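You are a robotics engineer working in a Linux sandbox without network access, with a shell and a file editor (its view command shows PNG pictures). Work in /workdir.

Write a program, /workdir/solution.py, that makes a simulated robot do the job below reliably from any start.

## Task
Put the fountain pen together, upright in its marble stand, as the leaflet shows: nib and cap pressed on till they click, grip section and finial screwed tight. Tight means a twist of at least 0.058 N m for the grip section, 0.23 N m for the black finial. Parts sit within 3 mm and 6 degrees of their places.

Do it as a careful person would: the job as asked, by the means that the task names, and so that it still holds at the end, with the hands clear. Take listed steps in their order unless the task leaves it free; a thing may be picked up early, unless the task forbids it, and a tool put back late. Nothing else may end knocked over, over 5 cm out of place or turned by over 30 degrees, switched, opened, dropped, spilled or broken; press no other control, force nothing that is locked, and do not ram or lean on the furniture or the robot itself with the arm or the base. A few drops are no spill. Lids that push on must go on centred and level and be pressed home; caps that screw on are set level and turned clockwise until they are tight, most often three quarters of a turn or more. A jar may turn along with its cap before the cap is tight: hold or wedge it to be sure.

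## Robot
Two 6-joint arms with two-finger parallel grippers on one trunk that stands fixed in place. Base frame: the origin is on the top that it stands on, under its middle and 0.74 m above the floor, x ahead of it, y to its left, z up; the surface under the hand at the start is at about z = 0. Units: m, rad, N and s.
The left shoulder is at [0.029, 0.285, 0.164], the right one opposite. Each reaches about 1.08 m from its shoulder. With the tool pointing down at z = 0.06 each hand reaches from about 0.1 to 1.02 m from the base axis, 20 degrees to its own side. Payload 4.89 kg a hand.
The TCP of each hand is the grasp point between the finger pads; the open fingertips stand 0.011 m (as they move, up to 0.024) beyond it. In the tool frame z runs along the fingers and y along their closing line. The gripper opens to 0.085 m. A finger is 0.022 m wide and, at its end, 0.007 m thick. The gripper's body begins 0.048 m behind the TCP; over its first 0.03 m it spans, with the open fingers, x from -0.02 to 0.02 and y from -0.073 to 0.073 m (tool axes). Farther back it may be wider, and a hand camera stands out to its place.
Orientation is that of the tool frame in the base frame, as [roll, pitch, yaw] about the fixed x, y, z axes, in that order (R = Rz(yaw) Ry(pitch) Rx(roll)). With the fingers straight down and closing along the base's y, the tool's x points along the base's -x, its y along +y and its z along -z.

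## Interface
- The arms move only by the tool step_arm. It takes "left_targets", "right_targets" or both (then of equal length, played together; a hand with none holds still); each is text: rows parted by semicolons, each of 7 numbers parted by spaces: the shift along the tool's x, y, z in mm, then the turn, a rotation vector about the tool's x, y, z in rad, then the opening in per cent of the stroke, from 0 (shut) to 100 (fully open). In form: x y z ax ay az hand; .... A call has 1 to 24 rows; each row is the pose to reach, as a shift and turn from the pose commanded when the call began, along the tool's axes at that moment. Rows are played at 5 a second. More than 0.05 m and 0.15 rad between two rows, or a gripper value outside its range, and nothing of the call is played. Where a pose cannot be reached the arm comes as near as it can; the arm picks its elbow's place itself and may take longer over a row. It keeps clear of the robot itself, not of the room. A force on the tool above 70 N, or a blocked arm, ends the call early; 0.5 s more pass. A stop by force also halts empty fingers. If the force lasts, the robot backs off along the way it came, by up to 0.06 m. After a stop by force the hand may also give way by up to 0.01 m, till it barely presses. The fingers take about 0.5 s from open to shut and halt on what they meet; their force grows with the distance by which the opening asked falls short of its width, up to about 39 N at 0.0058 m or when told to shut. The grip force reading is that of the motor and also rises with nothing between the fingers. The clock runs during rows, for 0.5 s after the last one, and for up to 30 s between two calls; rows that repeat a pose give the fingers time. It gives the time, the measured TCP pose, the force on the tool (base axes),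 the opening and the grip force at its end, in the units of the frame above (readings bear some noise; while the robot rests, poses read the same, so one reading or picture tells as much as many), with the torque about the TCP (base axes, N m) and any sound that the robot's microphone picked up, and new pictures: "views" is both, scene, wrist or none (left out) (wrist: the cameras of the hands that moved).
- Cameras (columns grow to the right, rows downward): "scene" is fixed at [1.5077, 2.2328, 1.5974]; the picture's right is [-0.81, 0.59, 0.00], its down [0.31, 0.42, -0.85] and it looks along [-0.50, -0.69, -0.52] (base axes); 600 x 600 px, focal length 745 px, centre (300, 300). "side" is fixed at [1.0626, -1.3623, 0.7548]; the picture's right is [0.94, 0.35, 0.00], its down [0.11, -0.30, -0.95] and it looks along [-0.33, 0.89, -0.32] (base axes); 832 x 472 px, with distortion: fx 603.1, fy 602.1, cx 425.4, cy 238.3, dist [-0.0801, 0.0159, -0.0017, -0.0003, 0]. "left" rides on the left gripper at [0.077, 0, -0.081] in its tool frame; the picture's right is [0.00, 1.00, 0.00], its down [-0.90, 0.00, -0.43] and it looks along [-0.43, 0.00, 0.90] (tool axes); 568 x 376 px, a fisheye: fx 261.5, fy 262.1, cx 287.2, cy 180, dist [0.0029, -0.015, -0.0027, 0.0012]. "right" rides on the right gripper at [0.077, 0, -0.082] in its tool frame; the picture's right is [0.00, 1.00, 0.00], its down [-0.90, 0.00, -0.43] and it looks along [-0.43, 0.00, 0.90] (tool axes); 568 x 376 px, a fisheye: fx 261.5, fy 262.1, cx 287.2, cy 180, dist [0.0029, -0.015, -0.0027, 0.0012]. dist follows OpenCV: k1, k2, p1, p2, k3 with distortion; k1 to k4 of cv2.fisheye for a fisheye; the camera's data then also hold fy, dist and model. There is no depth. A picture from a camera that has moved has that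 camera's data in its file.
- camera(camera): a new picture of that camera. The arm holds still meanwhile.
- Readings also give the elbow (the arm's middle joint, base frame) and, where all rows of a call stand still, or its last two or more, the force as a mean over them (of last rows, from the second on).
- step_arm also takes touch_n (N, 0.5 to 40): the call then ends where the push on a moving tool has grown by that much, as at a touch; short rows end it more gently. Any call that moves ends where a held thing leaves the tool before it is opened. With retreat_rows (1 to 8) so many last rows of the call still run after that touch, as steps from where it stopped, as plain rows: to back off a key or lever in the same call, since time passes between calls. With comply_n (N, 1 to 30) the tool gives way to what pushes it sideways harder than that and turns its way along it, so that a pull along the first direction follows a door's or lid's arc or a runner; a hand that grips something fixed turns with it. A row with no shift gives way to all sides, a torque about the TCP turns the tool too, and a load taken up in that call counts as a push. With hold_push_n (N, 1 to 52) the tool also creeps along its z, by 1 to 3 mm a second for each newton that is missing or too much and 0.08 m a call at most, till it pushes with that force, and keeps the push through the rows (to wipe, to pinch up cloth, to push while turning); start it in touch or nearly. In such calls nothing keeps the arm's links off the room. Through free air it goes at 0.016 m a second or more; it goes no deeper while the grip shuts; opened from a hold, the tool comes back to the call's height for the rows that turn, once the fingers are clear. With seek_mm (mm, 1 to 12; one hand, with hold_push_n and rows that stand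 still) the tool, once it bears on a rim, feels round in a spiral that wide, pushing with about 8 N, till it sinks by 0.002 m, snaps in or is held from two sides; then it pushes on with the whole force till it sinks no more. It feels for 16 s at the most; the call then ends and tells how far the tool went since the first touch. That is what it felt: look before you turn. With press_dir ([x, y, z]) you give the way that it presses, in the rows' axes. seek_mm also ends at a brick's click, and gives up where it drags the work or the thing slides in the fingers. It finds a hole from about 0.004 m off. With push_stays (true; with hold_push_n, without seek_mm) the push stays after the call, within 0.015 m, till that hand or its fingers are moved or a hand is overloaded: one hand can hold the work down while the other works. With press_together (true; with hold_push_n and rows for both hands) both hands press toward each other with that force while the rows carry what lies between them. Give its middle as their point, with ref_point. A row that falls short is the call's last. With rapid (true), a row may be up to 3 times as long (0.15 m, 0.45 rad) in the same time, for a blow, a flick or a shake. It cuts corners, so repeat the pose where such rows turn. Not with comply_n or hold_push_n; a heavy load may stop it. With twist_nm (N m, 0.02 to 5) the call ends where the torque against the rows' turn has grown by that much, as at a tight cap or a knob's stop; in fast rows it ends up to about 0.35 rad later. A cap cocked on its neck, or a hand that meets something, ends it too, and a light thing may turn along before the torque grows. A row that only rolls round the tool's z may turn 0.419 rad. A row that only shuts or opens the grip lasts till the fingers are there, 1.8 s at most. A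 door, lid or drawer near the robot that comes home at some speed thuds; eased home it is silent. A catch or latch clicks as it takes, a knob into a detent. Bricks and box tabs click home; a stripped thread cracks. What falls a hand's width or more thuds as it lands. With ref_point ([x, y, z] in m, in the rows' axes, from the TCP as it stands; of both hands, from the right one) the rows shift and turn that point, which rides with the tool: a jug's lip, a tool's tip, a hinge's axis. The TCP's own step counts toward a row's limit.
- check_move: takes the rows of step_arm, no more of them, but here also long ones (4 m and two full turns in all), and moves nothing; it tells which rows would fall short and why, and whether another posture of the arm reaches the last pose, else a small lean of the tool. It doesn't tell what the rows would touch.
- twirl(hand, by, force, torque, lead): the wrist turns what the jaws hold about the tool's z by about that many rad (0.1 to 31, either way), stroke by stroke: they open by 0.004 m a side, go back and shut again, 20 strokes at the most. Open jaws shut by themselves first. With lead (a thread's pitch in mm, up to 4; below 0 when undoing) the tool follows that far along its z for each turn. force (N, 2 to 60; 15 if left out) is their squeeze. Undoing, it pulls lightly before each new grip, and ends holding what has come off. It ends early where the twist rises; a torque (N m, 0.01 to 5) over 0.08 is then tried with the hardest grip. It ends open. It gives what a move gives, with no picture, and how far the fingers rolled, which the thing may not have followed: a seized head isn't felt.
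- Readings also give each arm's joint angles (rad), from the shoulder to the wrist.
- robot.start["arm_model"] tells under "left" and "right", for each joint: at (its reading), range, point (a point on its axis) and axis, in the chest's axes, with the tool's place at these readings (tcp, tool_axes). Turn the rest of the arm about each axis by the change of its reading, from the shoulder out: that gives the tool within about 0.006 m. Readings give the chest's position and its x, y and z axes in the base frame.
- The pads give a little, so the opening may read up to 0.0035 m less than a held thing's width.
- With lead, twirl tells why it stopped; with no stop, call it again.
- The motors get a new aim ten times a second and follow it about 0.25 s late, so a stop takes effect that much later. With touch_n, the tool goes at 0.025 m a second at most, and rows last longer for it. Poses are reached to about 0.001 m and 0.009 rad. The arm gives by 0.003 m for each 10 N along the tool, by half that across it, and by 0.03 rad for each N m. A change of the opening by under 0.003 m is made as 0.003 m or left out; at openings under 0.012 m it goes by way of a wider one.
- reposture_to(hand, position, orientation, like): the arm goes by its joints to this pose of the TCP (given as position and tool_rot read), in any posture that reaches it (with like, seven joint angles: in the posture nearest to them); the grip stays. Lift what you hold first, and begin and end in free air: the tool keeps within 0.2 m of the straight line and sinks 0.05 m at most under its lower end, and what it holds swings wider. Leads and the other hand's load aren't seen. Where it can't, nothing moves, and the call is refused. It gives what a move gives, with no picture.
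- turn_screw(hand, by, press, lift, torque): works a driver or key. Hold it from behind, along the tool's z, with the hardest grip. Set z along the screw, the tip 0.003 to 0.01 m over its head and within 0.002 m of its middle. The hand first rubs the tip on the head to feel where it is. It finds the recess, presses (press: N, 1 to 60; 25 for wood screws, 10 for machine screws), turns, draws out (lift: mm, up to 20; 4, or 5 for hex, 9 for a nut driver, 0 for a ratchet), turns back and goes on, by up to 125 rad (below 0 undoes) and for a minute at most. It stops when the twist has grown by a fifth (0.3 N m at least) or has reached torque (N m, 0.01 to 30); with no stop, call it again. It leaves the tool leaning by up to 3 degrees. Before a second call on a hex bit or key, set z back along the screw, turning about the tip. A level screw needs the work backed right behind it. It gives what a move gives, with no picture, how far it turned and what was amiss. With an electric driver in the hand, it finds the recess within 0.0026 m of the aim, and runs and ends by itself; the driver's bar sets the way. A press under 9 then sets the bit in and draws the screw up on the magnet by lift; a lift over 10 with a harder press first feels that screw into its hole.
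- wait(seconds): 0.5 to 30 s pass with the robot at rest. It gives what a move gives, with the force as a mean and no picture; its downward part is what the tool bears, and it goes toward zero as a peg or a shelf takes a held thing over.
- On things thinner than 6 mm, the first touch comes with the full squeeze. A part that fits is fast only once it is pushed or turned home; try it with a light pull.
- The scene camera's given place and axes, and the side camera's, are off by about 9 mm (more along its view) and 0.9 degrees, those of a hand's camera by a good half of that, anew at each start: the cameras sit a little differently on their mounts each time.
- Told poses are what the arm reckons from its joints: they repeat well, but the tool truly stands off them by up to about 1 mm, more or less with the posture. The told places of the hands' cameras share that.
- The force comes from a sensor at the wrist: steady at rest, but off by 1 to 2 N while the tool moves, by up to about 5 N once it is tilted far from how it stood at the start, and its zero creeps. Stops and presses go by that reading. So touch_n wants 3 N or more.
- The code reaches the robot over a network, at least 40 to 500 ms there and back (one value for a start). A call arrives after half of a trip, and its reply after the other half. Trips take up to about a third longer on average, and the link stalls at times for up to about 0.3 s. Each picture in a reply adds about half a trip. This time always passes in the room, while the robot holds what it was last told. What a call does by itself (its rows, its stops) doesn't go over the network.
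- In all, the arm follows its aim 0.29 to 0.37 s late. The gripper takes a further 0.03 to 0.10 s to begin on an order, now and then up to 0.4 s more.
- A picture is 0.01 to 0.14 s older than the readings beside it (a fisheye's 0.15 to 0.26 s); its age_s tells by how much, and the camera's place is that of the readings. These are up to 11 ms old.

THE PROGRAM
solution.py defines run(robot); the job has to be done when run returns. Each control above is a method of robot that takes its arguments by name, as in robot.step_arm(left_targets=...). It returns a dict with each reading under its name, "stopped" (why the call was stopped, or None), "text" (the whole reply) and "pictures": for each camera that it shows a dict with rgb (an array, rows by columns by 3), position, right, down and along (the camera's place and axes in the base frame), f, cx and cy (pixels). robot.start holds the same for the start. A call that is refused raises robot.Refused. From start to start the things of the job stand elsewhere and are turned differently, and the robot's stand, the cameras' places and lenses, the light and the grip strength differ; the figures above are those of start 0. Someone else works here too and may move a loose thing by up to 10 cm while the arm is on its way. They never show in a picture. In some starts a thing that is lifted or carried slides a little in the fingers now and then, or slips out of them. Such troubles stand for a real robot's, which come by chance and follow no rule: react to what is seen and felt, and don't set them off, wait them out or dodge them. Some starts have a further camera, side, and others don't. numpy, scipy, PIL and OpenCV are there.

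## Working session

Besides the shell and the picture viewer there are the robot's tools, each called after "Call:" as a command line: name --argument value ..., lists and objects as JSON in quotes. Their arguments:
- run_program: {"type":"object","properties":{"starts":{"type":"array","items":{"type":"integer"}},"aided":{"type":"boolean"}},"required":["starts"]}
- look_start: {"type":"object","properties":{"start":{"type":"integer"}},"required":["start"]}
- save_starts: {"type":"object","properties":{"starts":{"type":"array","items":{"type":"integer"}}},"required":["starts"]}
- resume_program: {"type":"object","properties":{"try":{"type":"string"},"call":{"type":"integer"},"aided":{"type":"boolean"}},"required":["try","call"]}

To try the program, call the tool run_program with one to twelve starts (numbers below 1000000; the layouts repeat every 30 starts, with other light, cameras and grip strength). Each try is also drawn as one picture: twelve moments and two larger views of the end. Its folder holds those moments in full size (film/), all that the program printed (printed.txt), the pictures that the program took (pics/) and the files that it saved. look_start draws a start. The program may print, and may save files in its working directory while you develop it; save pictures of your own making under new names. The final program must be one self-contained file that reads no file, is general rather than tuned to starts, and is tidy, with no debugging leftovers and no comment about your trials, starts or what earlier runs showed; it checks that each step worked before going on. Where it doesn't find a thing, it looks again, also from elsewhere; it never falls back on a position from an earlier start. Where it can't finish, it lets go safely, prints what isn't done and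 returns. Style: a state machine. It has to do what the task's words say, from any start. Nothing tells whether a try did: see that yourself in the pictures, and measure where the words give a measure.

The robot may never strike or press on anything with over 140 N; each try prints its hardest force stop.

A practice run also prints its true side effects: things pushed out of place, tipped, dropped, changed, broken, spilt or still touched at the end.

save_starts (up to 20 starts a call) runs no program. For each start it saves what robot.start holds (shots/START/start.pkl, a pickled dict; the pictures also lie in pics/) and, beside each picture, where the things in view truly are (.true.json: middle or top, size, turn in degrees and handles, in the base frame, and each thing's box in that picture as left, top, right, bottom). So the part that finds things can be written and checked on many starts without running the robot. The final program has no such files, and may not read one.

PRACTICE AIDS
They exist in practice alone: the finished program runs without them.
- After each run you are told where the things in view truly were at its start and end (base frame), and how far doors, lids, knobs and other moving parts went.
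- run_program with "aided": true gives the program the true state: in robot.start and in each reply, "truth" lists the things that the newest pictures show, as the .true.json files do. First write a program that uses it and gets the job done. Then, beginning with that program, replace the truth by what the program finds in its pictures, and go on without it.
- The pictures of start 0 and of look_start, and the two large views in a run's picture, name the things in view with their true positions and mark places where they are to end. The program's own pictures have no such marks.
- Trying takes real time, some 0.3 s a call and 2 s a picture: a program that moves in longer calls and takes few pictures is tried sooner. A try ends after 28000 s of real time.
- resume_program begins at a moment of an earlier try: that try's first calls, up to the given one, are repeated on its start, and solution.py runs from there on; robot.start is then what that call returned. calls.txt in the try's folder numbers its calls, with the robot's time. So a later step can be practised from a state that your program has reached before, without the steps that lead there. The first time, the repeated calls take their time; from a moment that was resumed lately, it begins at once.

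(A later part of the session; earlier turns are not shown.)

```bash
cd /workdir; cat src/s60_plan.py src/s70_find.py src/s75_pen.py
```

```text
# ---------------------------------------------------------------------------
# What is where, and ways for the arms among it
# ---------------------------------------------------------------------------

class Scene:
    """Where things are believed to be.

    loose: the poses of parts that lie about; pen: those of parts on the stand, in its frame;
    held: for a hand, its part and that part's pose in the tool."""

    def __init__(self):
        self.board = self.stand = None
        self.loose, self.pen, self.held = {}, {}, {}

    def pegs(self):
        return [(shape, self.board @ T) for shape, T in PEGS]

    def bodies(self, without=()):
        """The pegs, the stand and the parts that are not in a hand, as (shape, pose)."""
        parts = {**self.loose, **{part: self.stand @ T for part, T in self.pen.items()}}
        return (self.pegs() + [(shape, self.stand @ T) for shape, T in STAND]
                + [(part.shape, T) for part, T in parts.items() if part not in without])

    def solids(self, without=()):
        return Solids.of(self.bodies(without), [(self.board @ T, half, margin) for T, half, margin in SURROUNDINGS])

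    def on_axis(self, height, spin=0.0):
        return self.stand @ pose(height * EZ) @ turn(EZ, spin)


def arm_balls(arm, q, gripper):
    T, chain = arm.forward(q)
    return link_balls(chain), placed(T, gripper)


class Space:
    """The room that one arm has at an opening, with a load (part, pose in the tool) or without."""

    TRANSIT = 0.015

    def __init__(self, rig, hand, solids, width, load=None, other=None):
        self.arm, self.solids, self.other = rig.arms[hand], solids, other
        self.gripper = hand_balls(width)
        if load is not None:
            self.gripper = np.vstack([placed(load[1], load[0].shape.balls()), self.gripper])

    def balls(self, T):
        return np.vstack(arm_balls(self.arm, self.arm.joints(T, strict=False), self.gripper))

    def room_at(self, q):
        links, gripper = arm_balls(self.arm, q, self.gripper)
        balls = np.vstack([links, gripper])
        room = min(self.solids.room(balls), room_between(gripper[-8:], links[FOREARM]))
        return room if self.other is None else min(room, room_between(balls, self.other) - 0.004)

    def room(self, *poses):
        """The least room at some poses; it is -1 where one is out of reach."""
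        joints = [self.arm.joints(T) for T in poses]
        return -1.0 if any(q is None for q in joints) else min(self.room_at(q) for q in joints)

    def leg(self, a, b, pace=1.0):
        """Joint angles on a straight way, a row apart, slow at both ends."""
        poses = [self.arm.forward(a + t * (b - a))[0] for t in np.linspace(0, 1, 9)]
        steps = [inv(A) @ B for A, B in zip(poses, poses[1:])]
        rows = 8 * max(max(np.linalg.norm(S[:3, 3]) / 0.044, np.linalg.norm(rotvec(S)) / 0.135) for S in steps)
        speeds = np.array([0.25, 0.6] + [1.0] * int(max(rows * pace - 0.5, 0)) + [0.6, 0.25])
        return [a + t * (b - a) for t in np.cumsum(speeds) / speeds.sum()]

    def route(self, start, goal):
        """Poses, a row apart, along a free way; None if none is found."""
        ends = [self.arm.joints(start, strict=False), self.arm.joints(goal)]
        if ends[0] is None or ends[1] is None or self.room_at(ends[1]) < 0:
            return None
        slack = [self.room_at(q) - 0.001 for q in ends]

        def clear(q):
            allowed = [room + 0.05 * np.abs(q - end).max() for room, end in zip(slack, ends)]
            return self.room_at(q) >= min(self.TRANSIT, *allowed)

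        def free(corners):
            return all(clear(q) for a, b in zip(corners, corners[1:]) for q in self.leg(a, b, pace=2.5))

        def lifted(T, by):
            return self.arm.joints(shifted(T, by * EZ)) if by else self.arm.joints(T, strict=False)

        lifts = sorted(itertools.product((0, 0.05, 0.11), repeat=2), key=sum)
        detours = [[lifted(start, a), lifted(goal, b)] for a, b in lifts]
        detours = [pair for pair in detours if pair[0] is not None and pair[1] is not None]
        chance = np.random.default_rng(0)
        for attempt in range(len(detours) + 150):
            first, last = detours[attempt % len(detours)]
            between = []
            if attempt >= len(detours):
                via = first + chance.uniform(0.2, 0.8) * (last - first) + chance.normal(0, 0.1 + attempt / 250, 6)
                between = [np.clip(via, self.arm.low, self.arm.high)]
            corners = [ends[0], first, *between, last, ends[1]]
            corners = [ends[0]] + [b for a, b in zip(corners, corners[1:]) if np.abs(b - a).max() > 1e-6]
            if all(clear(q) for q in between) and free(corners):
                way = [self.arm.forward(q)[0] for a, b in zip(corners, corners[1:]) for q in self.leg(a, b)]
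                return way or [goal]
        return None


class Mover:
    """Takes the hands from place to place."""

    PARKED = {hand: pose([0.45, 0.5 * SIDE[hand], 0.33]) @ aimed(0, 0) for hand in HANDS}

    def __init__(self, rig, scene):
        self.rig, self.scene = rig, scene

    def swept(self, hand, poses, width=None):
        """Balls that cover an arm and its load in some poses."""
        space = Space(self.rig, hand, None, self.rig.width(hand) if width is None else width, self.scene.held.get(hand))
        return np.vstack([space.balls(T) for T in poses])

    def space(self, hand, width, without=(), other=None, load=None):
        """other: balls that cover the other arm; if none are given, it is taken to be parked."""
        if other is None:
            other = self.swept(OTHER[hand], [self.PARKED[OTHER[hand]]], STROKE)
        return Space(self.rig, hand, self.scene.solids(without), width, load, other)

    def try_go(self, hand, goal, opening=None):
        """Go to a pose, if there is a free way; the jaws go to an opening meanwhile."""
        rig = self.rig
        opening = rig.opening[hand] if opening is None else opening
        other = self.swept(OTHER[hand], [rig.tool(OTHER[hand])])
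        space = self.space(hand, max(opening, rig.width(hand)), other=other, load=self.scene.held.get(hand))
        way = space.route(rig.tool(hand), goal)
        if way is None:
            return False
        rig.opening[hand] = opening
        stopped = rig.play(hand, way)["stopped"]
        if stopped:
            raise Trouble(f"the {hand} arm was stopped on its way: {stopped}")
        return True

    def go(self, hand, goal, opening=None):
        """The same; the other arm makes way if it has to."""
        return self.try_go(hand, goal, opening) or (self.park(OTHER[hand]) and self.try_go(hand, goal, opening))

    def park(self, hand):
        """Gives whether the hand has moved."""
        there = np.linalg.norm((self.rig.tool(hand) - self.PARKED[hand])[:3, 3]) < 0.02
        return not there and self.try_go(hand, self.PARKED[hand])


# ---------------------------------------------------------------------------
# Finding the board and the parts in pictures
# ---------------------------------------------------------------------------

VIEW_SIGMA = [0.0004] * 3 + [0.001] * 3


def mat_points(board):
    return apply(board, grid(np.arange(-0.15, 0.18, 0.01), np.arange(-0.35, 0.36, 0.01), [0.0]))


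class Search:
    """Scores poses of a body by the colours in some pictures, leaving out what other bodies hide."""

    def __init__(self, views, hiding=()):
        self.views = views
        self.free = [view.open_pixels(view.hands() + list(hiding)) for view in views]

    def shows(self, index, point):
        view = self.views[index]
        column, row = np.clip(view.project(point), 0, view.size - 1).astype(int)
        return self.free[index][row, column]

    def shares(self, poses, points, materials, surround=0.0):
        """For each pose, how well some points look like their materials (more than their surroundings do)."""
        world = points @ poses[:, :3, :3].transpose(0, 2, 1) + poses[:, None, :3, 3]
        like, shown = [], []
        for view, free in zip(self.views, self.free):
            column, row = np.moveaxis(np.clip(view.project(world) + 0.5, 0, view.size - 1).astype(int), -1, 0)
            like.append(view.maps[materials, row, column] - surround * view.broad[materials, row // 4, column // 4])
            shown.append(free[row, column])
        like, shown = np.array(like), np.array(shown)
        return (like * shown).sum((0, 2)) / (shown.sum((0, 2)) + 0.1) * np.minimum(shown.any(0).mean(1) + 0.4, 1)


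def find_board(views):
    """The board's pose by its white block, gold socket and wooden pegs on the mat; None if it is not seen."""
    ring = np.array([[x, y, 0] for x in (-1, 0, 1) for y in (-1, 0, 1) if x or y])
    groups = [(ring * [0.03, 0.04, 0] + 0.022 * EZ, WHITE), (np.outer([0.034, 0.042, 0.05], EZ), GOLD),
              (ring * [0.065, 0.075, 0], MAT), (np.array([apply(T, shape.middle) for shape, T in PEGS]), WOOD)]
    search = Search(views)

    def best(xs, ys, yaws):
        poses = np.array([turn(EZ, yaw) for yaw in yaws])[None].repeat(len(xs) * len(ys), 0)
        poses[:, :, :3, 3] = grid(xs, ys, [MAT_TOP])[:, None]
        poses = poses.reshape(-1, 4, 4)
        merit = np.prod([search.shares(poses, *group) + 0.05 for group in groups], axis=0)
        return poses[merit.argmax()], merit.max()

    x, y = best(np.arange(0.3, 0.8, 0.006), np.arange(-0.35, 0.35, 0.006), [0])[0][:2, 3]
    near = np.arange(-0.012, 0.0121, 0.002)
    board, merit = best(x + near, y + near, sorted(np.arange(-12, 12.1, 1.0), key=abs))
    return board if merit > 0.05 else None


def calibrate(rig, scene, views):
    """Fit the board's pose, how the cameras sit on the hands, and how far the hands stand off their told poses."""
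    sigma = [0.01, 0.01, 0.02] + ([0.001, 0.001, 0.0004] + [0.005] * 3 + [0.01] * 3) * 2 + VIEW_SIGMA * len(views)

    def unpack(x):
        by_hand = dict(zip(HANDS, x[3:21].reshape(2, 9)))
        return (scene.board @ nudge([x[0], x[1], 0, 0, 0, x[2]]), {hand: by_hand[hand][:3] for hand in HANDS},
                {hand: rig.mount[hand] @ nudge(by_hand[hand][3:]) for hand in HANDS})

    def model(x):
        board, offset, mount = unpack(x)
        fixtures = [(shape, board @ T) for shape, T in PEGS + STAND]
        rest = [(SHEET, board)] + [(part.shape, board @ part.holder) for part in PARTS if part.holder is not None]
        out = []
        for view, error in zip(views, x[21:].reshape(-1, 6)):
            tool = shifted(view.tools[view.hand], offset[view.hand]) @ nudge(error)
            out.append((tool @ mount[view.hand], [(hand_shape(view.widths[view.hand]), tool)] + fixtures, rest))
        return out

    fit = Fit(views, model, sigma, spans=(14, 12, 10, 8, 6, 4, 3, 2, 2))
    for view, (camera, fitted, _) in zip(views, model(fit.x)):
        view.T, view.tools[view.hand] = camera, fitted[0][1]
    scene.board, offset, rig.mount = unpack(fit.x)
    scene.stand = scene.board
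    rig.offset = {hand: rig.offset[hand] + offset[hand] for hand in HANDS}
    return fit


def surface(shape, T, eye=None):
    """Points on a shape as an eye sees it (one from above if none is given), and their materials."""
    eye = apply(inv(T), apply(T, shape.middle) + EZ if eye is None else eye)
    line = np.linspace(-shape.reach, shape.reach, 70)
    rays = unit(shape.middle + grid(line, line, [0.0]) @ axes(shape.middle - eye, [0.3, 0.5, 0.8]).T - eye)
    depth, material = shape.cast(eye, rays)
    hit = np.flatnonzero(np.isfinite(depth))
    weight = np.bincount(material[hit])[material[hit]] ** -0.5
    chosen = np.random.default_rng(0).choice(hit, 64, p=weight / weight.sum())
    return eye + rays[chosen] * depth[chosen, None], material[chosen]


def ground(board, points):
    """The height of what lies under some points: the marble, the mat or the top."""
    local = apply(inv(board), points)[..., :2]
    on = [((local > shape.bounds[0, :2]) & (local < shape.bounds[1, :2])).all(-1) for shape in (MARBLE, SHEET)]
    return np.select(on, [MAT_TOP + MARBLE.bounds[1, 2], MAT_TOP], 0.0)


def sunk(part, T, board):
    """How deep a part in some pose would reach into what lies under it."""
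    points = apply(T, part.shape.balls()[:, :3])
    inset = [ground(board, points + by) for by in 3 * MM * np.array([EX, -EX, EY, -EY])]
    return (np.min(inset, axis=0) - points[:, 2]).max()


def guesses(part, search, board):
    """(merit, pose) for the ways in which a part may lie where the pictures show its colour."""
    found = []
    for rest in part.rests:
        points, materials = surface(part.shape, rest)
        colour = np.bincount(materials).argmax()
        own = apply(rest, points[materials == colour])
        anchor = own[np.linalg.norm(own - own.mean(0), axis=1).argmin()]
        spots = []
        for view, free in zip(search.views, search.free):
            rays = view.rays(np.argwhere((view.maps[colour] > 0.6) & free)[:, ::-1].astype(float))
            rays = rays[rays[:, 2] < -0.45]
            for level in (0.0, MAT_TOP, MAT_TOP + MARBLE.bounds[1, 2]):
                hits = view.T[:3, 3] + rays * ((level + anchor[2] - view.T[2, 3]) / rays[:, 2:])
                hits[:, 2] = level
                local = np.abs(apply(inv(board), hits)[:, :2] - [0.01, 0])
                spots.append(hits[(np.abs(ground(board, hits) - level) < MM) & (local < [0.2, 0.5]).all(1)])
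        spots = np.vstack(spots)
        spots = spots[np.unique((spots[:, :2] // 0.0025) @ [1, 1000], return_index=True)[1]]
        if not len(spots):
            continue
        at_spots = np.tile(pose(anchor[2] * EZ), (len(spots), 1, 1))
        at_spots[:, :3, 3] += spots
        spots = spots[np.argsort(-search.shares(at_spots, MM * np.array([EX, -EX, EY, -EY]), colour, 1.0))[:300]]
        yaws = [0] if abs(rest[2, 2]) > 0.99 and not part.front else np.arange(0, 360, 10)
        poses = np.array([turn(EZ, yaw) @ shifted(rest, -anchor * [1, 1, 0]) for yaw in yaws])[None].repeat(len(spots), 0)
        poses[:, :, :3, 3] += spots[:, None]
        rough = search.shares(poses.reshape(-1, 4, 4), points[:16], materials[:16], 1.0).reshape(len(spots), -1)
        poses = poses[np.arange(len(spots))[:, None], np.argsort(-rough)[:, :3]].reshape(-1, 4, 4)
        found += zip(search.shares(poses, points, materials, 1.0), poses)
    return sorted(found, key=lambda guess: -guess[0])


def apart(part, A, B):
    return np.linalg.norm(part.middle(A) - part.middle(B))


def alike(part, A, B):
    """Whether two poses of a part are near enough to lead to the same fit."""
    turned_alike = angle(A[:3, 2], B[:3, 2]) < 30 and not (part.front and angle(A[:3, 0], B[:3, 0]) > 50)
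    return turned_alike and apart(part, A, B) < 0.007


def levelled(part, T):
    """A pose tipped about the part's middle into the nearest of its rests."""
    up, ups = T[2, :3], [rest[2, :3] for rest in part.rests]
    if not part.front:
        ups = [np.hypot(*u[:2]) * heading(azimuth_of(up)) + u[2] * EZ for u in ups]
    nearest = max(ups, key=lambda u: u @ up)
    axis = np.cross(nearest, up)
    return T @ about(part.shape.middle, [0, 0, 0, *axis / (np.linalg.norm(axis) + 1e-12) * np.radians(angle(nearest, up))])


def grounded(part, T, board):
    return shifted(T, sunk(part, T, board) * EZ)


def settled(part, T, board):
    """A fitted pose, put exactly into a rest if it is near enough to one."""
    rest = grounded(part, levelled(part, T), board)
    near = angle(rest[:3, 2], T[:3, 2]) < 5 and angle(rest[:3, 0], T[:3, 0]) < 18 and apart(part, rest, T) < 0.002
    return rest if near else T


def refine(part, T, views, others, level=False):
    """Fit a loose part's pose, or only slide it on the level; the last picture counts as exact."""
    middle = part.middle(T)
    sigma = [0.003, 0.003, 1e-6, 1e-6, 1e-6, 0.1, 1e-6] if level else [0.003, 0.003, 0.001, 0.08, 0.08, 0.15, 0.3]
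    sigma[6] = sigma[6] if part.front else 1e-6
    rests = [others + view.hands() for view in views]

    def placed_by(x):
        return about(middle, x[:6]) @ T @ pose(R=rot(x[6] * EZ))

    def model(x):
        body, errors = [(part.shape, placed_by(x))], np.append(x[7:], [0, 0, 0]).reshape(-1, 3)
        return [(shifted(view.T, error), body, rest) for view, error, rest in zip(views, errors, rests)]

    fit = Fit(views, model, sigma + [0.0004] * 3 * (len(views) - 1), spans=(5, 3.5, 2.5, 2, 2))
    return placed_by(fit.x), fit


def sightings(part, search, board, fixed):
    """(merit, pose) of the places where the pictures may show a loose part, among bodies known for sure."""
    starts, found = [], []
    for merit, T in guesses(part, search, board):
        if merit < 0.15 or len(starts) == 16:
            break
        near = [other for other in starts if apart(part, T, other) < 0.035]
        if len(near) < 6 and not any(alike(part, T, other) for other in near):
            starts.append(T)
    home = [] if part.holder is None else [board @ part.holder]
    for index, start in enumerate(home + starts):
        middle = part.middle(start)
        distances = [np.linalg.norm(view.T[:3, 3] - middle) for view in search.views]
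        views = [search.views[i] for i in np.argsort(distances) if search.shows(i, middle)][:3]
        if not views:
            continue
        T, fit = refine(part, start, views[::-1], fixed + [(SHEET, board)], level=index < len(home))
        share, count = fit.support()
        colour = search.shares(T[None], *surface(part.shape, T))[0]
        depth = sunk(part, T, board) if index >= len(home) else 0.0
        resting = ramp(depth, -0.02, -0.004) * ramp(depth, 0.007, 0.003)
        found.append((share * min(count / 25, 1) * (0.3 + 0.7 * colour) * resting, T))
    return sorted(found, key=lambda sighting: -sighting[0])


def locate(scene, views, parts):
    """For each of some loose parts that the pictures may show: (merit, pose).  No two get the same thing."""
    fixed = scene.bodies(without=parts)
    search = Search(views, [body for body in fixed if body[0] is not MARBLE])
    found = [(merit, part, T) for part in parts for merit, T in sightings(part, search, scene.board, fixed)]
    seen = {}
    for merit, part, T in sorted(found, key=lambda sighting: -sighting[0]):
        taken = [Solids.of([(other.shape, place)]).distances(apply(T, part.shape.skin())).min(0) < MM
                 for other, (_, place) in seen.items()]
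        if part not in seen and all(inside.mean() < 0.15 for inside in taken):
            seen[part] = merit, settled(part, T, scene.board)
    return seen


class PenFit(Fit):
    """Fits the pen in its stand, and what a hand holds over it, to pictures taken at one moment.

    The given hand's told pose counts as exact, so stand, axis and hold are as that hand has to take
    them.  pen holds the parts' poses from the axis.  unsure is a part on the pen whose height,
    lean and turn are to be found out; guess is its pose, or the held part's, to start from."""

    def __init__(self, rig, scene, views, hand, unsure=None, guess=None):
        self.scene, self.tool, self.views = scene, rig.tool(hand), views
        self.load, self.first_hold = scene.held.get(hand, (None, None))
        self.first_pen = dict(scene.pen)
        if guess is not None and unsure is not None:
            self.first_pen[unsure] = guess
        elif guess is not None:
            self.first_hold = guess
        sigmas = [[0.0012] * 3 + [0.002, 0.002, 0.005], [0.0003] * 2 + [0.0001, 0.012, 0.012, 1e-6]]
        sigmas.append([0.003, 0.0003, 0.003, 0.02, 0.08, 0.02] if self.load else [1e-6] * 6)
        for part in scene.pen:
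            play = 0.0004 if part in (CARTRIDGE, BAND, CLIP) else 0.0001
            sigmas.append([0.001, 0.001, 0.004, 0.04, 0.04, 0.3 if part.front else 1e-6] if part is unsure
                          else [play, play, 0.0002, 1e-6, 1e-6, 0.05 if part.front else 1e-6])
        sigmas += [[0.0003] * 3 + [0.002] * 3 if view.hand == hand else [0.0012] * 3 + [0.003] * 3 for view in views]
        self.rest = [(SHEET, scene.board)] + scene.pegs() + [(part.shape, T) for part, T in scene.loose.items()]
        super().__init__(views, self.arrange, np.ravel(sigmas), spans=(10, 7, 5, 3.5, 2.5, 2, 2))
        self.arrange(self.x)

    def arrange(self, x):
        x = x.reshape(-1, 6)
        self.stand = self.scene.stand @ nudge(x[0])
        self.axis = self.stand @ about(SOCKET.middle, x[1])
        self.pen = {part: T @ nudge(six) for (part, T), six in zip(self.first_pen.items(), x[3:])}
        fitted = [(part.shape, self.axis @ T) for part, T in self.pen.items()]
        if self.load:
            self.hold = about(apply(self.first_hold, self.load.zone.mean() * EZ), x[2]) @ self.first_hold
            fitted.append((self.load.shape, self.tool @ self.hold))
        fitted += [(shape, self.stand @ T) for shape, T in STAND]
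        return [(view.T @ nudge(six), fitted, self.rest + view.hands()) for view, six in zip(self.views, x[3 + len(self.pen):])]

    def support_of(self, part):
        return self.support([*self.pen, self.load].index(part))
```

```bash
cd /workdir; cat src/s80_grasp.py; cat dev/g1.py dev/drv.py dev/off.py dev/build.py dev/view.py
```

```text
# ---------------------------------------------------------------------------
# Choosing how to take a part, where to lay it down, and from where to watch it
# ---------------------------------------------------------------------------

PAD_HALF, PAD_LENGTH = 0.011, 0.0375
GAPE, TIGHT_GAPE = 0.009, 0.005
HOVER = 0.05
DEPTHS = np.array([11, 8, 6.5, 5.5, 4.5, 3.8, 3.2, 2.6, 2.1]) * MM
# Open places on the board, best first.
SPOTS = [(0.125, 0.0)] + [(x, side * y) for x, y in ((0.13, 0.05), (0.04, 0.16), (0.155, 0.16), (0.05, 0.28), (0.14, 0.28))
                          for side in (1, -1)]


def grasp_pose(part, lean, azimuth, spin, low, depth):
    """The tool in a part's frame; its pads cover the axis from a height up, and reach by a depth past it."""
    T, forward = aimed(azimuth, lean, spin), heading(azimuth)
    cosine, sine = np.cos(np.radians(lean)), np.sin(np.radians(lean))
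    edge = min(depth / max(cosine, 1e-6), 2 * PAD_HALF)
    corner = depth * forward + (low + edge * sine - (depth - edge * cosine) * cosine / max(sine, 1e-6)) * EZ
    return shifted(T, corner - finger_tip(part.width) * T[:3, 2] - PAD_HALF * (cosine * forward + sine * EZ))


def from_above(part, height, azimuth):
    """The tool on a part whose foot is at some height on the pen, from the pen's axis."""
    return shifted(grasp_pose(part, 0, azimuth, 0, part.lows[0], PAD_HALF), height * EZ)


def bearing(part, grasp):
    """The length along which the pads bear on a part, well inside their edges."""
    x, _, z = apply(inv(grasp), np.outer(np.linspace(*part.zone, 41), EZ)).T
    beyond = z - finger_tip(part.width)
    return np.ptp(part.zone) * np.mean((np.abs(x) < PAD_HALF - MM) & (beyond < -MM) & (beyond > -PAD_LENGTH))


def centred(part, hold):
    """A round part's pose in the tool once the jaws have closed on it."""
    R, middle = axes(hold[:3, 2] * [1, 0, 1], hold[:3, 0]), part.zone.mean() * EZ
    return pose(apply(hold, middle) * [1, 0, 1] - R @ middle, R)


def top_station(part):
    """The height of a part's foot at which all of it is clear above the pen."""
    pen_top = max([SOCKET.bounds[1, 2]] + [p.seat + p.length for p in PARTS[:PARTS.index(part)]])
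    return pen_top + 0.016 - part.shape.bounds[0, 2]


def ring_marks(T, radius, *heights):
    return apply(T, [radius * heading(phi) + z * EZ for phi in range(0, 360, 60) for z in heights])


@dataclasses.dataclass(eq=False)
class Grasp:
    merit: float
    tool: np.ndarray
    width: float
    opening: float
    style: tuple = None     # grasps of one style need the same room at the pen
    hand: str = None


def best_first(grasps):
    return sorted(grasps, key=lambda grasp: -grasp.merit)


class Planner:
    def __init__(self, mover):
        self.mover, self.rig, self.scene = mover, mover.rig, mover.scene

    def approach(self, solids, tool, width):
        """(merit, opening) for jaws that come down round something; None if they don't fit."""
        for gape in (GAPE, TIGHT_GAPE):
            jaws = hand_balls(width + gape)
            around = solids.room(np.vstack([placed(backed(tool, by), jaws) for by in (0.012, 0.03)]))
            if around > 1.5 * MM and solids.room(placed(tool, np.vstack([jaws, hand_balls(width)]))) > 0.9 * MM:
                return min(around / 0.01, 0.6) + gape / 0.015, width + gape
        return None

    def grips(self, part, P):
        """The ways in which the jaws fit round a part in some pose, so as to put it on the pen."""
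        upright = abs(P[2, 2]) > 0.9
        azimuths = azimuth_of(P[0] if upright else -P[2]) + (np.arange(0, 360, 15) if upright else np.arange(-36, 37, 12))
        solids = self.scene.solids(without=[part]).near(P[:3, 3], 0.2)
        own = Solids([(pose(middle), half, 0.0) for middle, half in part.shape.boxes()]) if part.shape.boxes() else None
        pads = np.vstack([hand_balls(part.width + TIGHT_GAPE), hand_balls(part.width)])
        pads = pads[pads[:, 3] == 0]
        found = []
        for lean, azimuth, low, spin in itertools.product(part.leans, azimuths, part.lows, (0, 180)):
            R = P[:3, :3] @ aimed(azimuth, lean)[:3, :3]
            if R[2, 2] > -0.6 or (spin and not lean):
                continue
            for depth in DEPTHS if lean else DEPTHS[:1]:
                G = grasp_pose(part, lean, azimuth, spin, low, depth)
                if solids.room(placed(P @ G, pads)) > 0.95 * MM and (own is None or own.room(placed(G, pads)) > 0.3 * MM):
                    break
            else:
                continue
            borne = bearing(part, G) / min(np.ptp(part.zone), 0.012)
            way_in = self.approach(solids, P @ G, part.width) if borne > 0.35 else None
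            if way_in:
                merit = min(borne, 1) + min(2 * depth / part.width, 0.7) + way_in[0] - 1.5 * abs(R[2, 1]) - lean / 300
                found.append(Grasp(merit, P @ G, part.width, way_in[1], (lean, spin, low, depth)))
        return best_first(found)

    def pinches(self, part, P):
        """The ways in which the jaws can lift a part from above, anywhere along it or by its ends."""
        solids = self.scene.solids(without=[part]).near(P[:3, 3], 0.2)
        skin, found = apply(P, part.shape.skin()), []
        for azimuth in azimuth_of(P[:3, 2]) + np.arange(0, 360, 15 if abs(P[2, 2]) > 0.9 else 90):
            frame = pose(apply(P, part.zone.mean() * EZ)) @ aimed(azimuth, 0)
            x, y, z = apply(inv(frame), skin).T
            for middle in np.arange(-0.032, 0.033, 0.004):
                for tip in z.max() - np.array([1, 2, 4, 7, 10, 13]) * MM:
                    between = (np.abs(x - middle) < PAD_HALF + MM) & (z < tip + 0.5 * MM)
                    borne = (np.abs(x - middle) < PAD_HALF - 3 * MM) & (z < tip - 2 * MM)
                    if borne.sum() < 8 or not np.ptp(y[between]) - 0.5 * MM < np.ptp(y[borne]) < 0.032:
                        continue
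                    width = np.ptp(y[between])
                    tool = frame @ pose([middle, y[between].min() + width / 2, tip - finger_tip(width)])
                    way_in = self.approach(solids, tool, width)
                    if way_in:
                        covered = min(tip - z[borne].min(), 0.012) / 0.012
                        found.append(Grasp(way_in[0] + covered - abs(middle) / 0.02 - width / 0.06, tool, width, way_in[1]))
                        break
        return best_first(found)

    def reachable(self, part, grasps):
        """Some grasps, each with every hand that can reach it."""
        space = functools.cache(lambda hand, opening: self.mover.space(hand, opening, [part]))
        for grasp in grasps:
            for hand in HANDS if grasp.tool[1, 3] > 0 else HANDS[::-1]:
                room = space(hand, grasp.opening).room
                if room(grasp.tool) > 0 and room(backed(grasp.tool, HOVER), shifted(grasp.tool, 0.04 * EZ)) > 0.002:
                    yield dataclasses.replace(grasp, hand=hand)

    def spins(self, hand, part, hold):
        """(room, spin) for the turns about the pen's axis in which a hand can put on what it holds."""
        scene = self.scene
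        if scene.solids([part]).room(placed(scene.on_axis(part.release) @ inv(hold), hand_balls(part.width))) < 0.2 * MM:
            return []
        space, found = self.mover.space(hand, part.width + GAPE, [part, *scene.pen]), []
        for spin in np.arange(-180, 180, 10):
            tools = [scene.on_axis(height, spin) @ inv(hold) for height in (part.release, top_station(part) + 0.01)]
            room = space.room(*tools, backed(tools[0], 0.035))
            if room > 0.006:
                joints = space.arm.joints(tools[0])
                found.append((min(room, 0.03, 0.1 * min(*(joints - space.arm.low), *(space.arm.high - joints))), spin))
        return sorted(found, key=lambda item: -item[0] + abs(item[1]) * (1e-4 if part.front else 1e-7))

    def direct(self, part, P, rooms):
        """Grasps from which a part can go straight onto the pen; rooms keeps the room there by hand and style."""
        for grasp in self.reachable(part, self.grips(part, P)):
            key = grasp.hand, grasp.style
            if key not in rooms:
                rooms[key] = max([room for room, _ in self.spins(grasp.hand, part, inv(grasp.tool) @ P)], default=0)
            if rooms[key]:
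                grasp.merit += rooms[key] / 0.06
                yield grasp

    def resting_places(self, hand, part, hold, lay, rooms):
        """Poses in which a hand can lay down a part the way it lay, for a direct grasp to follow."""
        scene = self.scene
        space = self.mover.space(hand, part.width + GAPE, [part])
        things = Solids.of(scene.bodies([part]))
        lay = levelled(part, lay)
        for least in (2.4, 0.0):
            for (x, y), yaw in itertools.product(SPOTS, sorted(range(-180, 180, 30), key=abs)):
                P = turn(EZ, yaw) @ lay
                P = grounded(part, shifted(P, apply(scene.board, [x, y, 0]) - part.middle(P)), scene.board)
                tool = P @ inv(hold)
                if (things.room(placed(P, part.shape.balls())) > 0.02 and space.room(shifted(tool, 0.006 * EZ)) > 0.002
                        and space.room(shifted(tool, 0.04 * EZ), backed(tool, HOVER)) > 0.006
                        and any(grasp.merit > least for grasp in itertools.islice(self.direct(part, P, rooms), 3))):
                    yield P

    def lookouts(self, hand, marks, bodies, other, dips, distances, liking):
        """Poses from which a hand's camera sees some marks past some bodies, best first.

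        other: balls of the other arm; liking: how good a direction of view is."""
        space, target = self.mover.space(hand, STROKE, other=other), marks.mean(0)
        eyes = []
        for azimuth, dip, distance in grid(np.arange(0, 360, 15), dips, distances):
            along = heading(azimuth) * np.cos(np.radians(dip)) - EZ * np.sin(np.radians(dip))
            eye = target - distance * along
            beyond = trace(bodies, eye, unit(marks - eye))[0] - np.linalg.norm(marks - eye, axis=1)
            seen = np.mean(np.where(beyond > 0.1, 1.0, 0.7) * (beyond > 0))
            eyes.append((seen ** 2 * liking(along) / (distance + 0.1), eye, along))
        for _, eye, along in sorted(eyes, key=lambda item: -item[0]):
            for pitch, roll in itertools.product((-5, -20, 8), (180, 0, 120, -120, 60, -60)):
                T = pose(eye, axes(along, np.cross(along, EZ))) @ turn(EZ, roll) @ turn(EX, pitch) @ inv(MOUNT)
                if space.room(T) > 0.012:
                    yield T
                    break

    def twist(self, hand, part, azimuths, by, other=None):
        """(azimuth, degrees): where a hand from above can turn a part farthest toward a given turn; or None."""
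        space = self.mover.space(hand, part.width + GAPE, self.scene.pen, other)

        @functools.cache
        def wrist(azimuth):
            tools = [self.scene.stand @ from_above(part, part.seat + up, azimuth) for up in (0, part.thread + 0.035)]
            return space.arm.joints(tools[0])[5] if space.room(*tools) > 0.006 else np.nan

        def reach(azimuth):
            turned, step = 0, 10 * np.sign(by)
            while abs(turned) < abs(by) and abs(wrist((azimuth + turned + step) % 360) - wrist((azimuth + turned) % 360)) < 1:
                turned += step
            return np.clip(turned, -abs(by), abs(by))

        ways = [(azimuth, reach(azimuth)) for azimuth in azimuths if not np.isnan(wrist(azimuth % 360))]
        return max(ways, key=lambda way: abs(way[1]) - 2 * abs(wrist(way[0] % 360)), default=None)

    def holds(self, part, heights):
        """(hand, pose from the pen's axis) of the ways to hold a part of the pen from the side, roomiest first."""
        scene, found = self.scene, []
        others = scene.solids(without=[p for p in scene.pen if p is not CLIP])
        for hand in HANDS:
            space = self.mover.space(hand, part.width + 2 * GAPE, scene.pen)
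            for lean, spin, azimuth in grid((85, 78, 70), (180, 0), np.arange(0, 360, 8)):
                poses = [pose(height * EZ) @ backed(aimed(azimuth, lean, spin), finger_tip(part.width) - 0.01) for height in heights]
                if space.arm.joints(scene.stand @ poses[0]) is None:
                    continue
                H = next((H for H in poses if others.room(placed(scene.stand @ H, hand_balls(part.width))) > 0.7 * MM), None)
                room = -1 if H is None else space.room(*[scene.stand @ backed(H, by) for by in (0, 0.02, 0.04)])
                if room > 0.005:
                    joints = space.arm.joints(scene.stand @ H)
                    slack = min(*(joints - space.arm.low), *(space.arm.high - joints))
                    found.append((min(room, 0.015, 0.1 * slack) + lean * 1e-4, hand, H))
        return [(hand, H) for _, hand, H in sorted(found, key=lambda item: -item[0])]

    def teams(self, part):
        """(holding hand, its pose from the pen's axis, (first azimuth, stroke) for the other) to screw a part on."""
        base, heights = COUNTERHOLD[part]
        found = []
        for hand, H in self.holds(base, heights)[:40]:
            other = self.mover.swept(hand, [self.scene.stand @ H], base.width + GAPE)
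            way = self.twist(OTHER[hand], part, np.arange(0, 360, 10), -160, other)
            if way and way[1] <= -50:
                found.append((min(-way[1], 120) - 1.5 * len(found), hand, H, way))
        return [team[1:] for team in sorted(found, key=lambda team: -team[0])]
from off import *
st=pickle.load(open('/workdir/shots/0/start.pkl','rb'))
class R: start=st
def true_pose(p,tr,flip=0):
    T=turn(EZ,tr['yaw']+(270 if p is CLIP else 90+flip))@(p.rests[1] if p is CLIP else p.rests[0]); m=p.middle(T)
    return shifted(T,[tr['centre'][0]-m[0],tr['centre'][1]-m[1],MAT_TOP])
def true_scene(s,flip=0):
    t=truth(s); sc=Scene(); c=t['marble pen stand']['centre']; sc.board=sc.stand=pose([c[0],c[1],MAT_TOP])
    for p in PARTS: sc.loose[p]=sc.board@p.holder if p.holder is not None else true_pose(p,t[NAMES[p.name]],flip)
    return sc
if __name__=='__main__':
  import sys
  for s in map(int,sys.argv[2:]):
    sc=true_scene(s,int(sys.argv[1])); rig=Rig(R); pl=Planner(Mover(rig,sc)); out=[]; t0=time.time()
    for p in PARTS:
        rooms={}; P=sc.loose[p]
        G=best_first(itertools.islice(pl.direct(p,P,rooms),12))
        if G: o='%.1f%s%d/%d%s'%(G[0].merit,G[0].hand[0],G[0].style[0],G[0].style[1],'t' if G[0].opening-p.width<0.006 else '')
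        else:
            o='NONE'
            for g in itertools.islice(pl.reachable(p,pl.pinches(p,P)),4):
                Q=next(pl.resting_places(g.hand,p,inv(g.tool)@P,P,rooms),None); o='NOSPOT'
                if Q is not None: o='RELAY%s%.1f w%.0f'%(g.hand[0],g.merit,g.width*1e3); break
        out.append(p.name[-4:]+':'+o)
        del sc.loose[p]; sc.pen[p]=pose(p.seat*EZ)
    print(s,' '.join(out[3:]),'%.0fs'%(time.time()-t0), [o for o in out[:3] if '0/0' not in o[8:] or 't' in o[5:]],flush=True)
import sys; sys.path.insert(0,'/workdir/dev')
import importlib, build
exec(build.source())
import pickle,time
np.set_printoptions(precision=4, suppress=True, linewidth=170)
def pack(v):
    import copy; w=copy.copy(v); w.grey=v.rgb[100,280]/np.maximum(v.image[100,280],1e-6); w.rgb=v.rgb.astype(np.uint8); w.image=w.maps=w.broad=None; return w.__dict__
from vdev import *
import json,glob,time,re
NAMES={'barrel':'pen barrel','ink cartridge':'ink cartridge','gold band':'gold band','grip section':'grip section','gold nib':'gold nib','cap':'teal pen cap','pocket clip':'pocket clip','black finial':'black finial'}
def truth(s):
    d={}
    for f in glob.glob(f'/workdir/shots/{s%30}/pics/*.true.json'):
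        for t in json.load(open(f))['things']: d[t['name']]=t
    return d
def unpack(d):
    v=View.__new__(View); v.__dict__.update(d); v.tools=dict(v.tools); v.rgb=v.rgb.astype(np.float32); v.develop(v.grey); return v
class FakeRig:
    def __init__(s): s.offset={h:np.zeros(3) for h in HANDS}; s.mount={h:MOUNT for h in HANDS}
def survey(path):
    V=[unpack(d) for d in pickle.load(open(path+'/views.pkl','rb'))][:10]
    scene=Scene(); scene.board=find_board(V[:2]); rig=FakeRig(); calibrate(rig,scene,V)
    for p in PARTS:
        if p.holder is not None: scene.place[p]=scene.board@p.holder
    return V,scene,rig
import glob
def source(upto='s99'):
    return ''.join(open(f).read() for f in sorted(glob.glob('/workdir/src/s*.py')) if f.split('/')[-1][:3] <= upto)
def write_lib():
    open('/workdir/dev/lib.py','w').write(source())
if __name__=='__main__':
    write_lib()
import pickle,numpy as np,cv2,glob
from PIL import Image
def load(n):
    return pickle.load(open(glob.glob(f'/workdir/runs/{n:03d}_*/log.pkl')[0],'rb'))
def sheet(ims,cols,name='a',labels=None):
    h=max(i.shape[0] for i in ims); w=max(i.shape[1] for i in ims)
    rows=(len(ims)+cols-1)//cols
    W=np.zeros((rows*h,cols*w,3),np.uint8)
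    for k,i in enumerate(ims):
        if i.ndim==2: i=np.dstack([i]*3)
        i=np.ascontiguousarray(i).astype(np.uint8).copy()
        if labels: cv2.putText(i,str(labels[k]),(3,14),cv2.FONT_HERSHEY_SIMPLEX,0.45,(255,255,0),1,cv2.LINE_AA)
        W[k//cols*h:k//cols*h+i.shape[0],k%cols*w:k%cols*w+i.shape[1]]=i
    Image.fromarray(W).save(f'/workdir/tmp/{name}.png')
def zoom(im,c,r,s,ry=None):
    ry=ry or r
    M=np.array([[s,0,s*(r-c[0])],[0,s,s*(ry-c[1])]],float)
    return cv2.warpAffine(im,M,(int(2*r*s),int(2*ry*s)),flags=cv2.INTER_CUBIC)
def gam(im,g=0.6): return (255*(im/255.)**g).astype(np.uint8)
```

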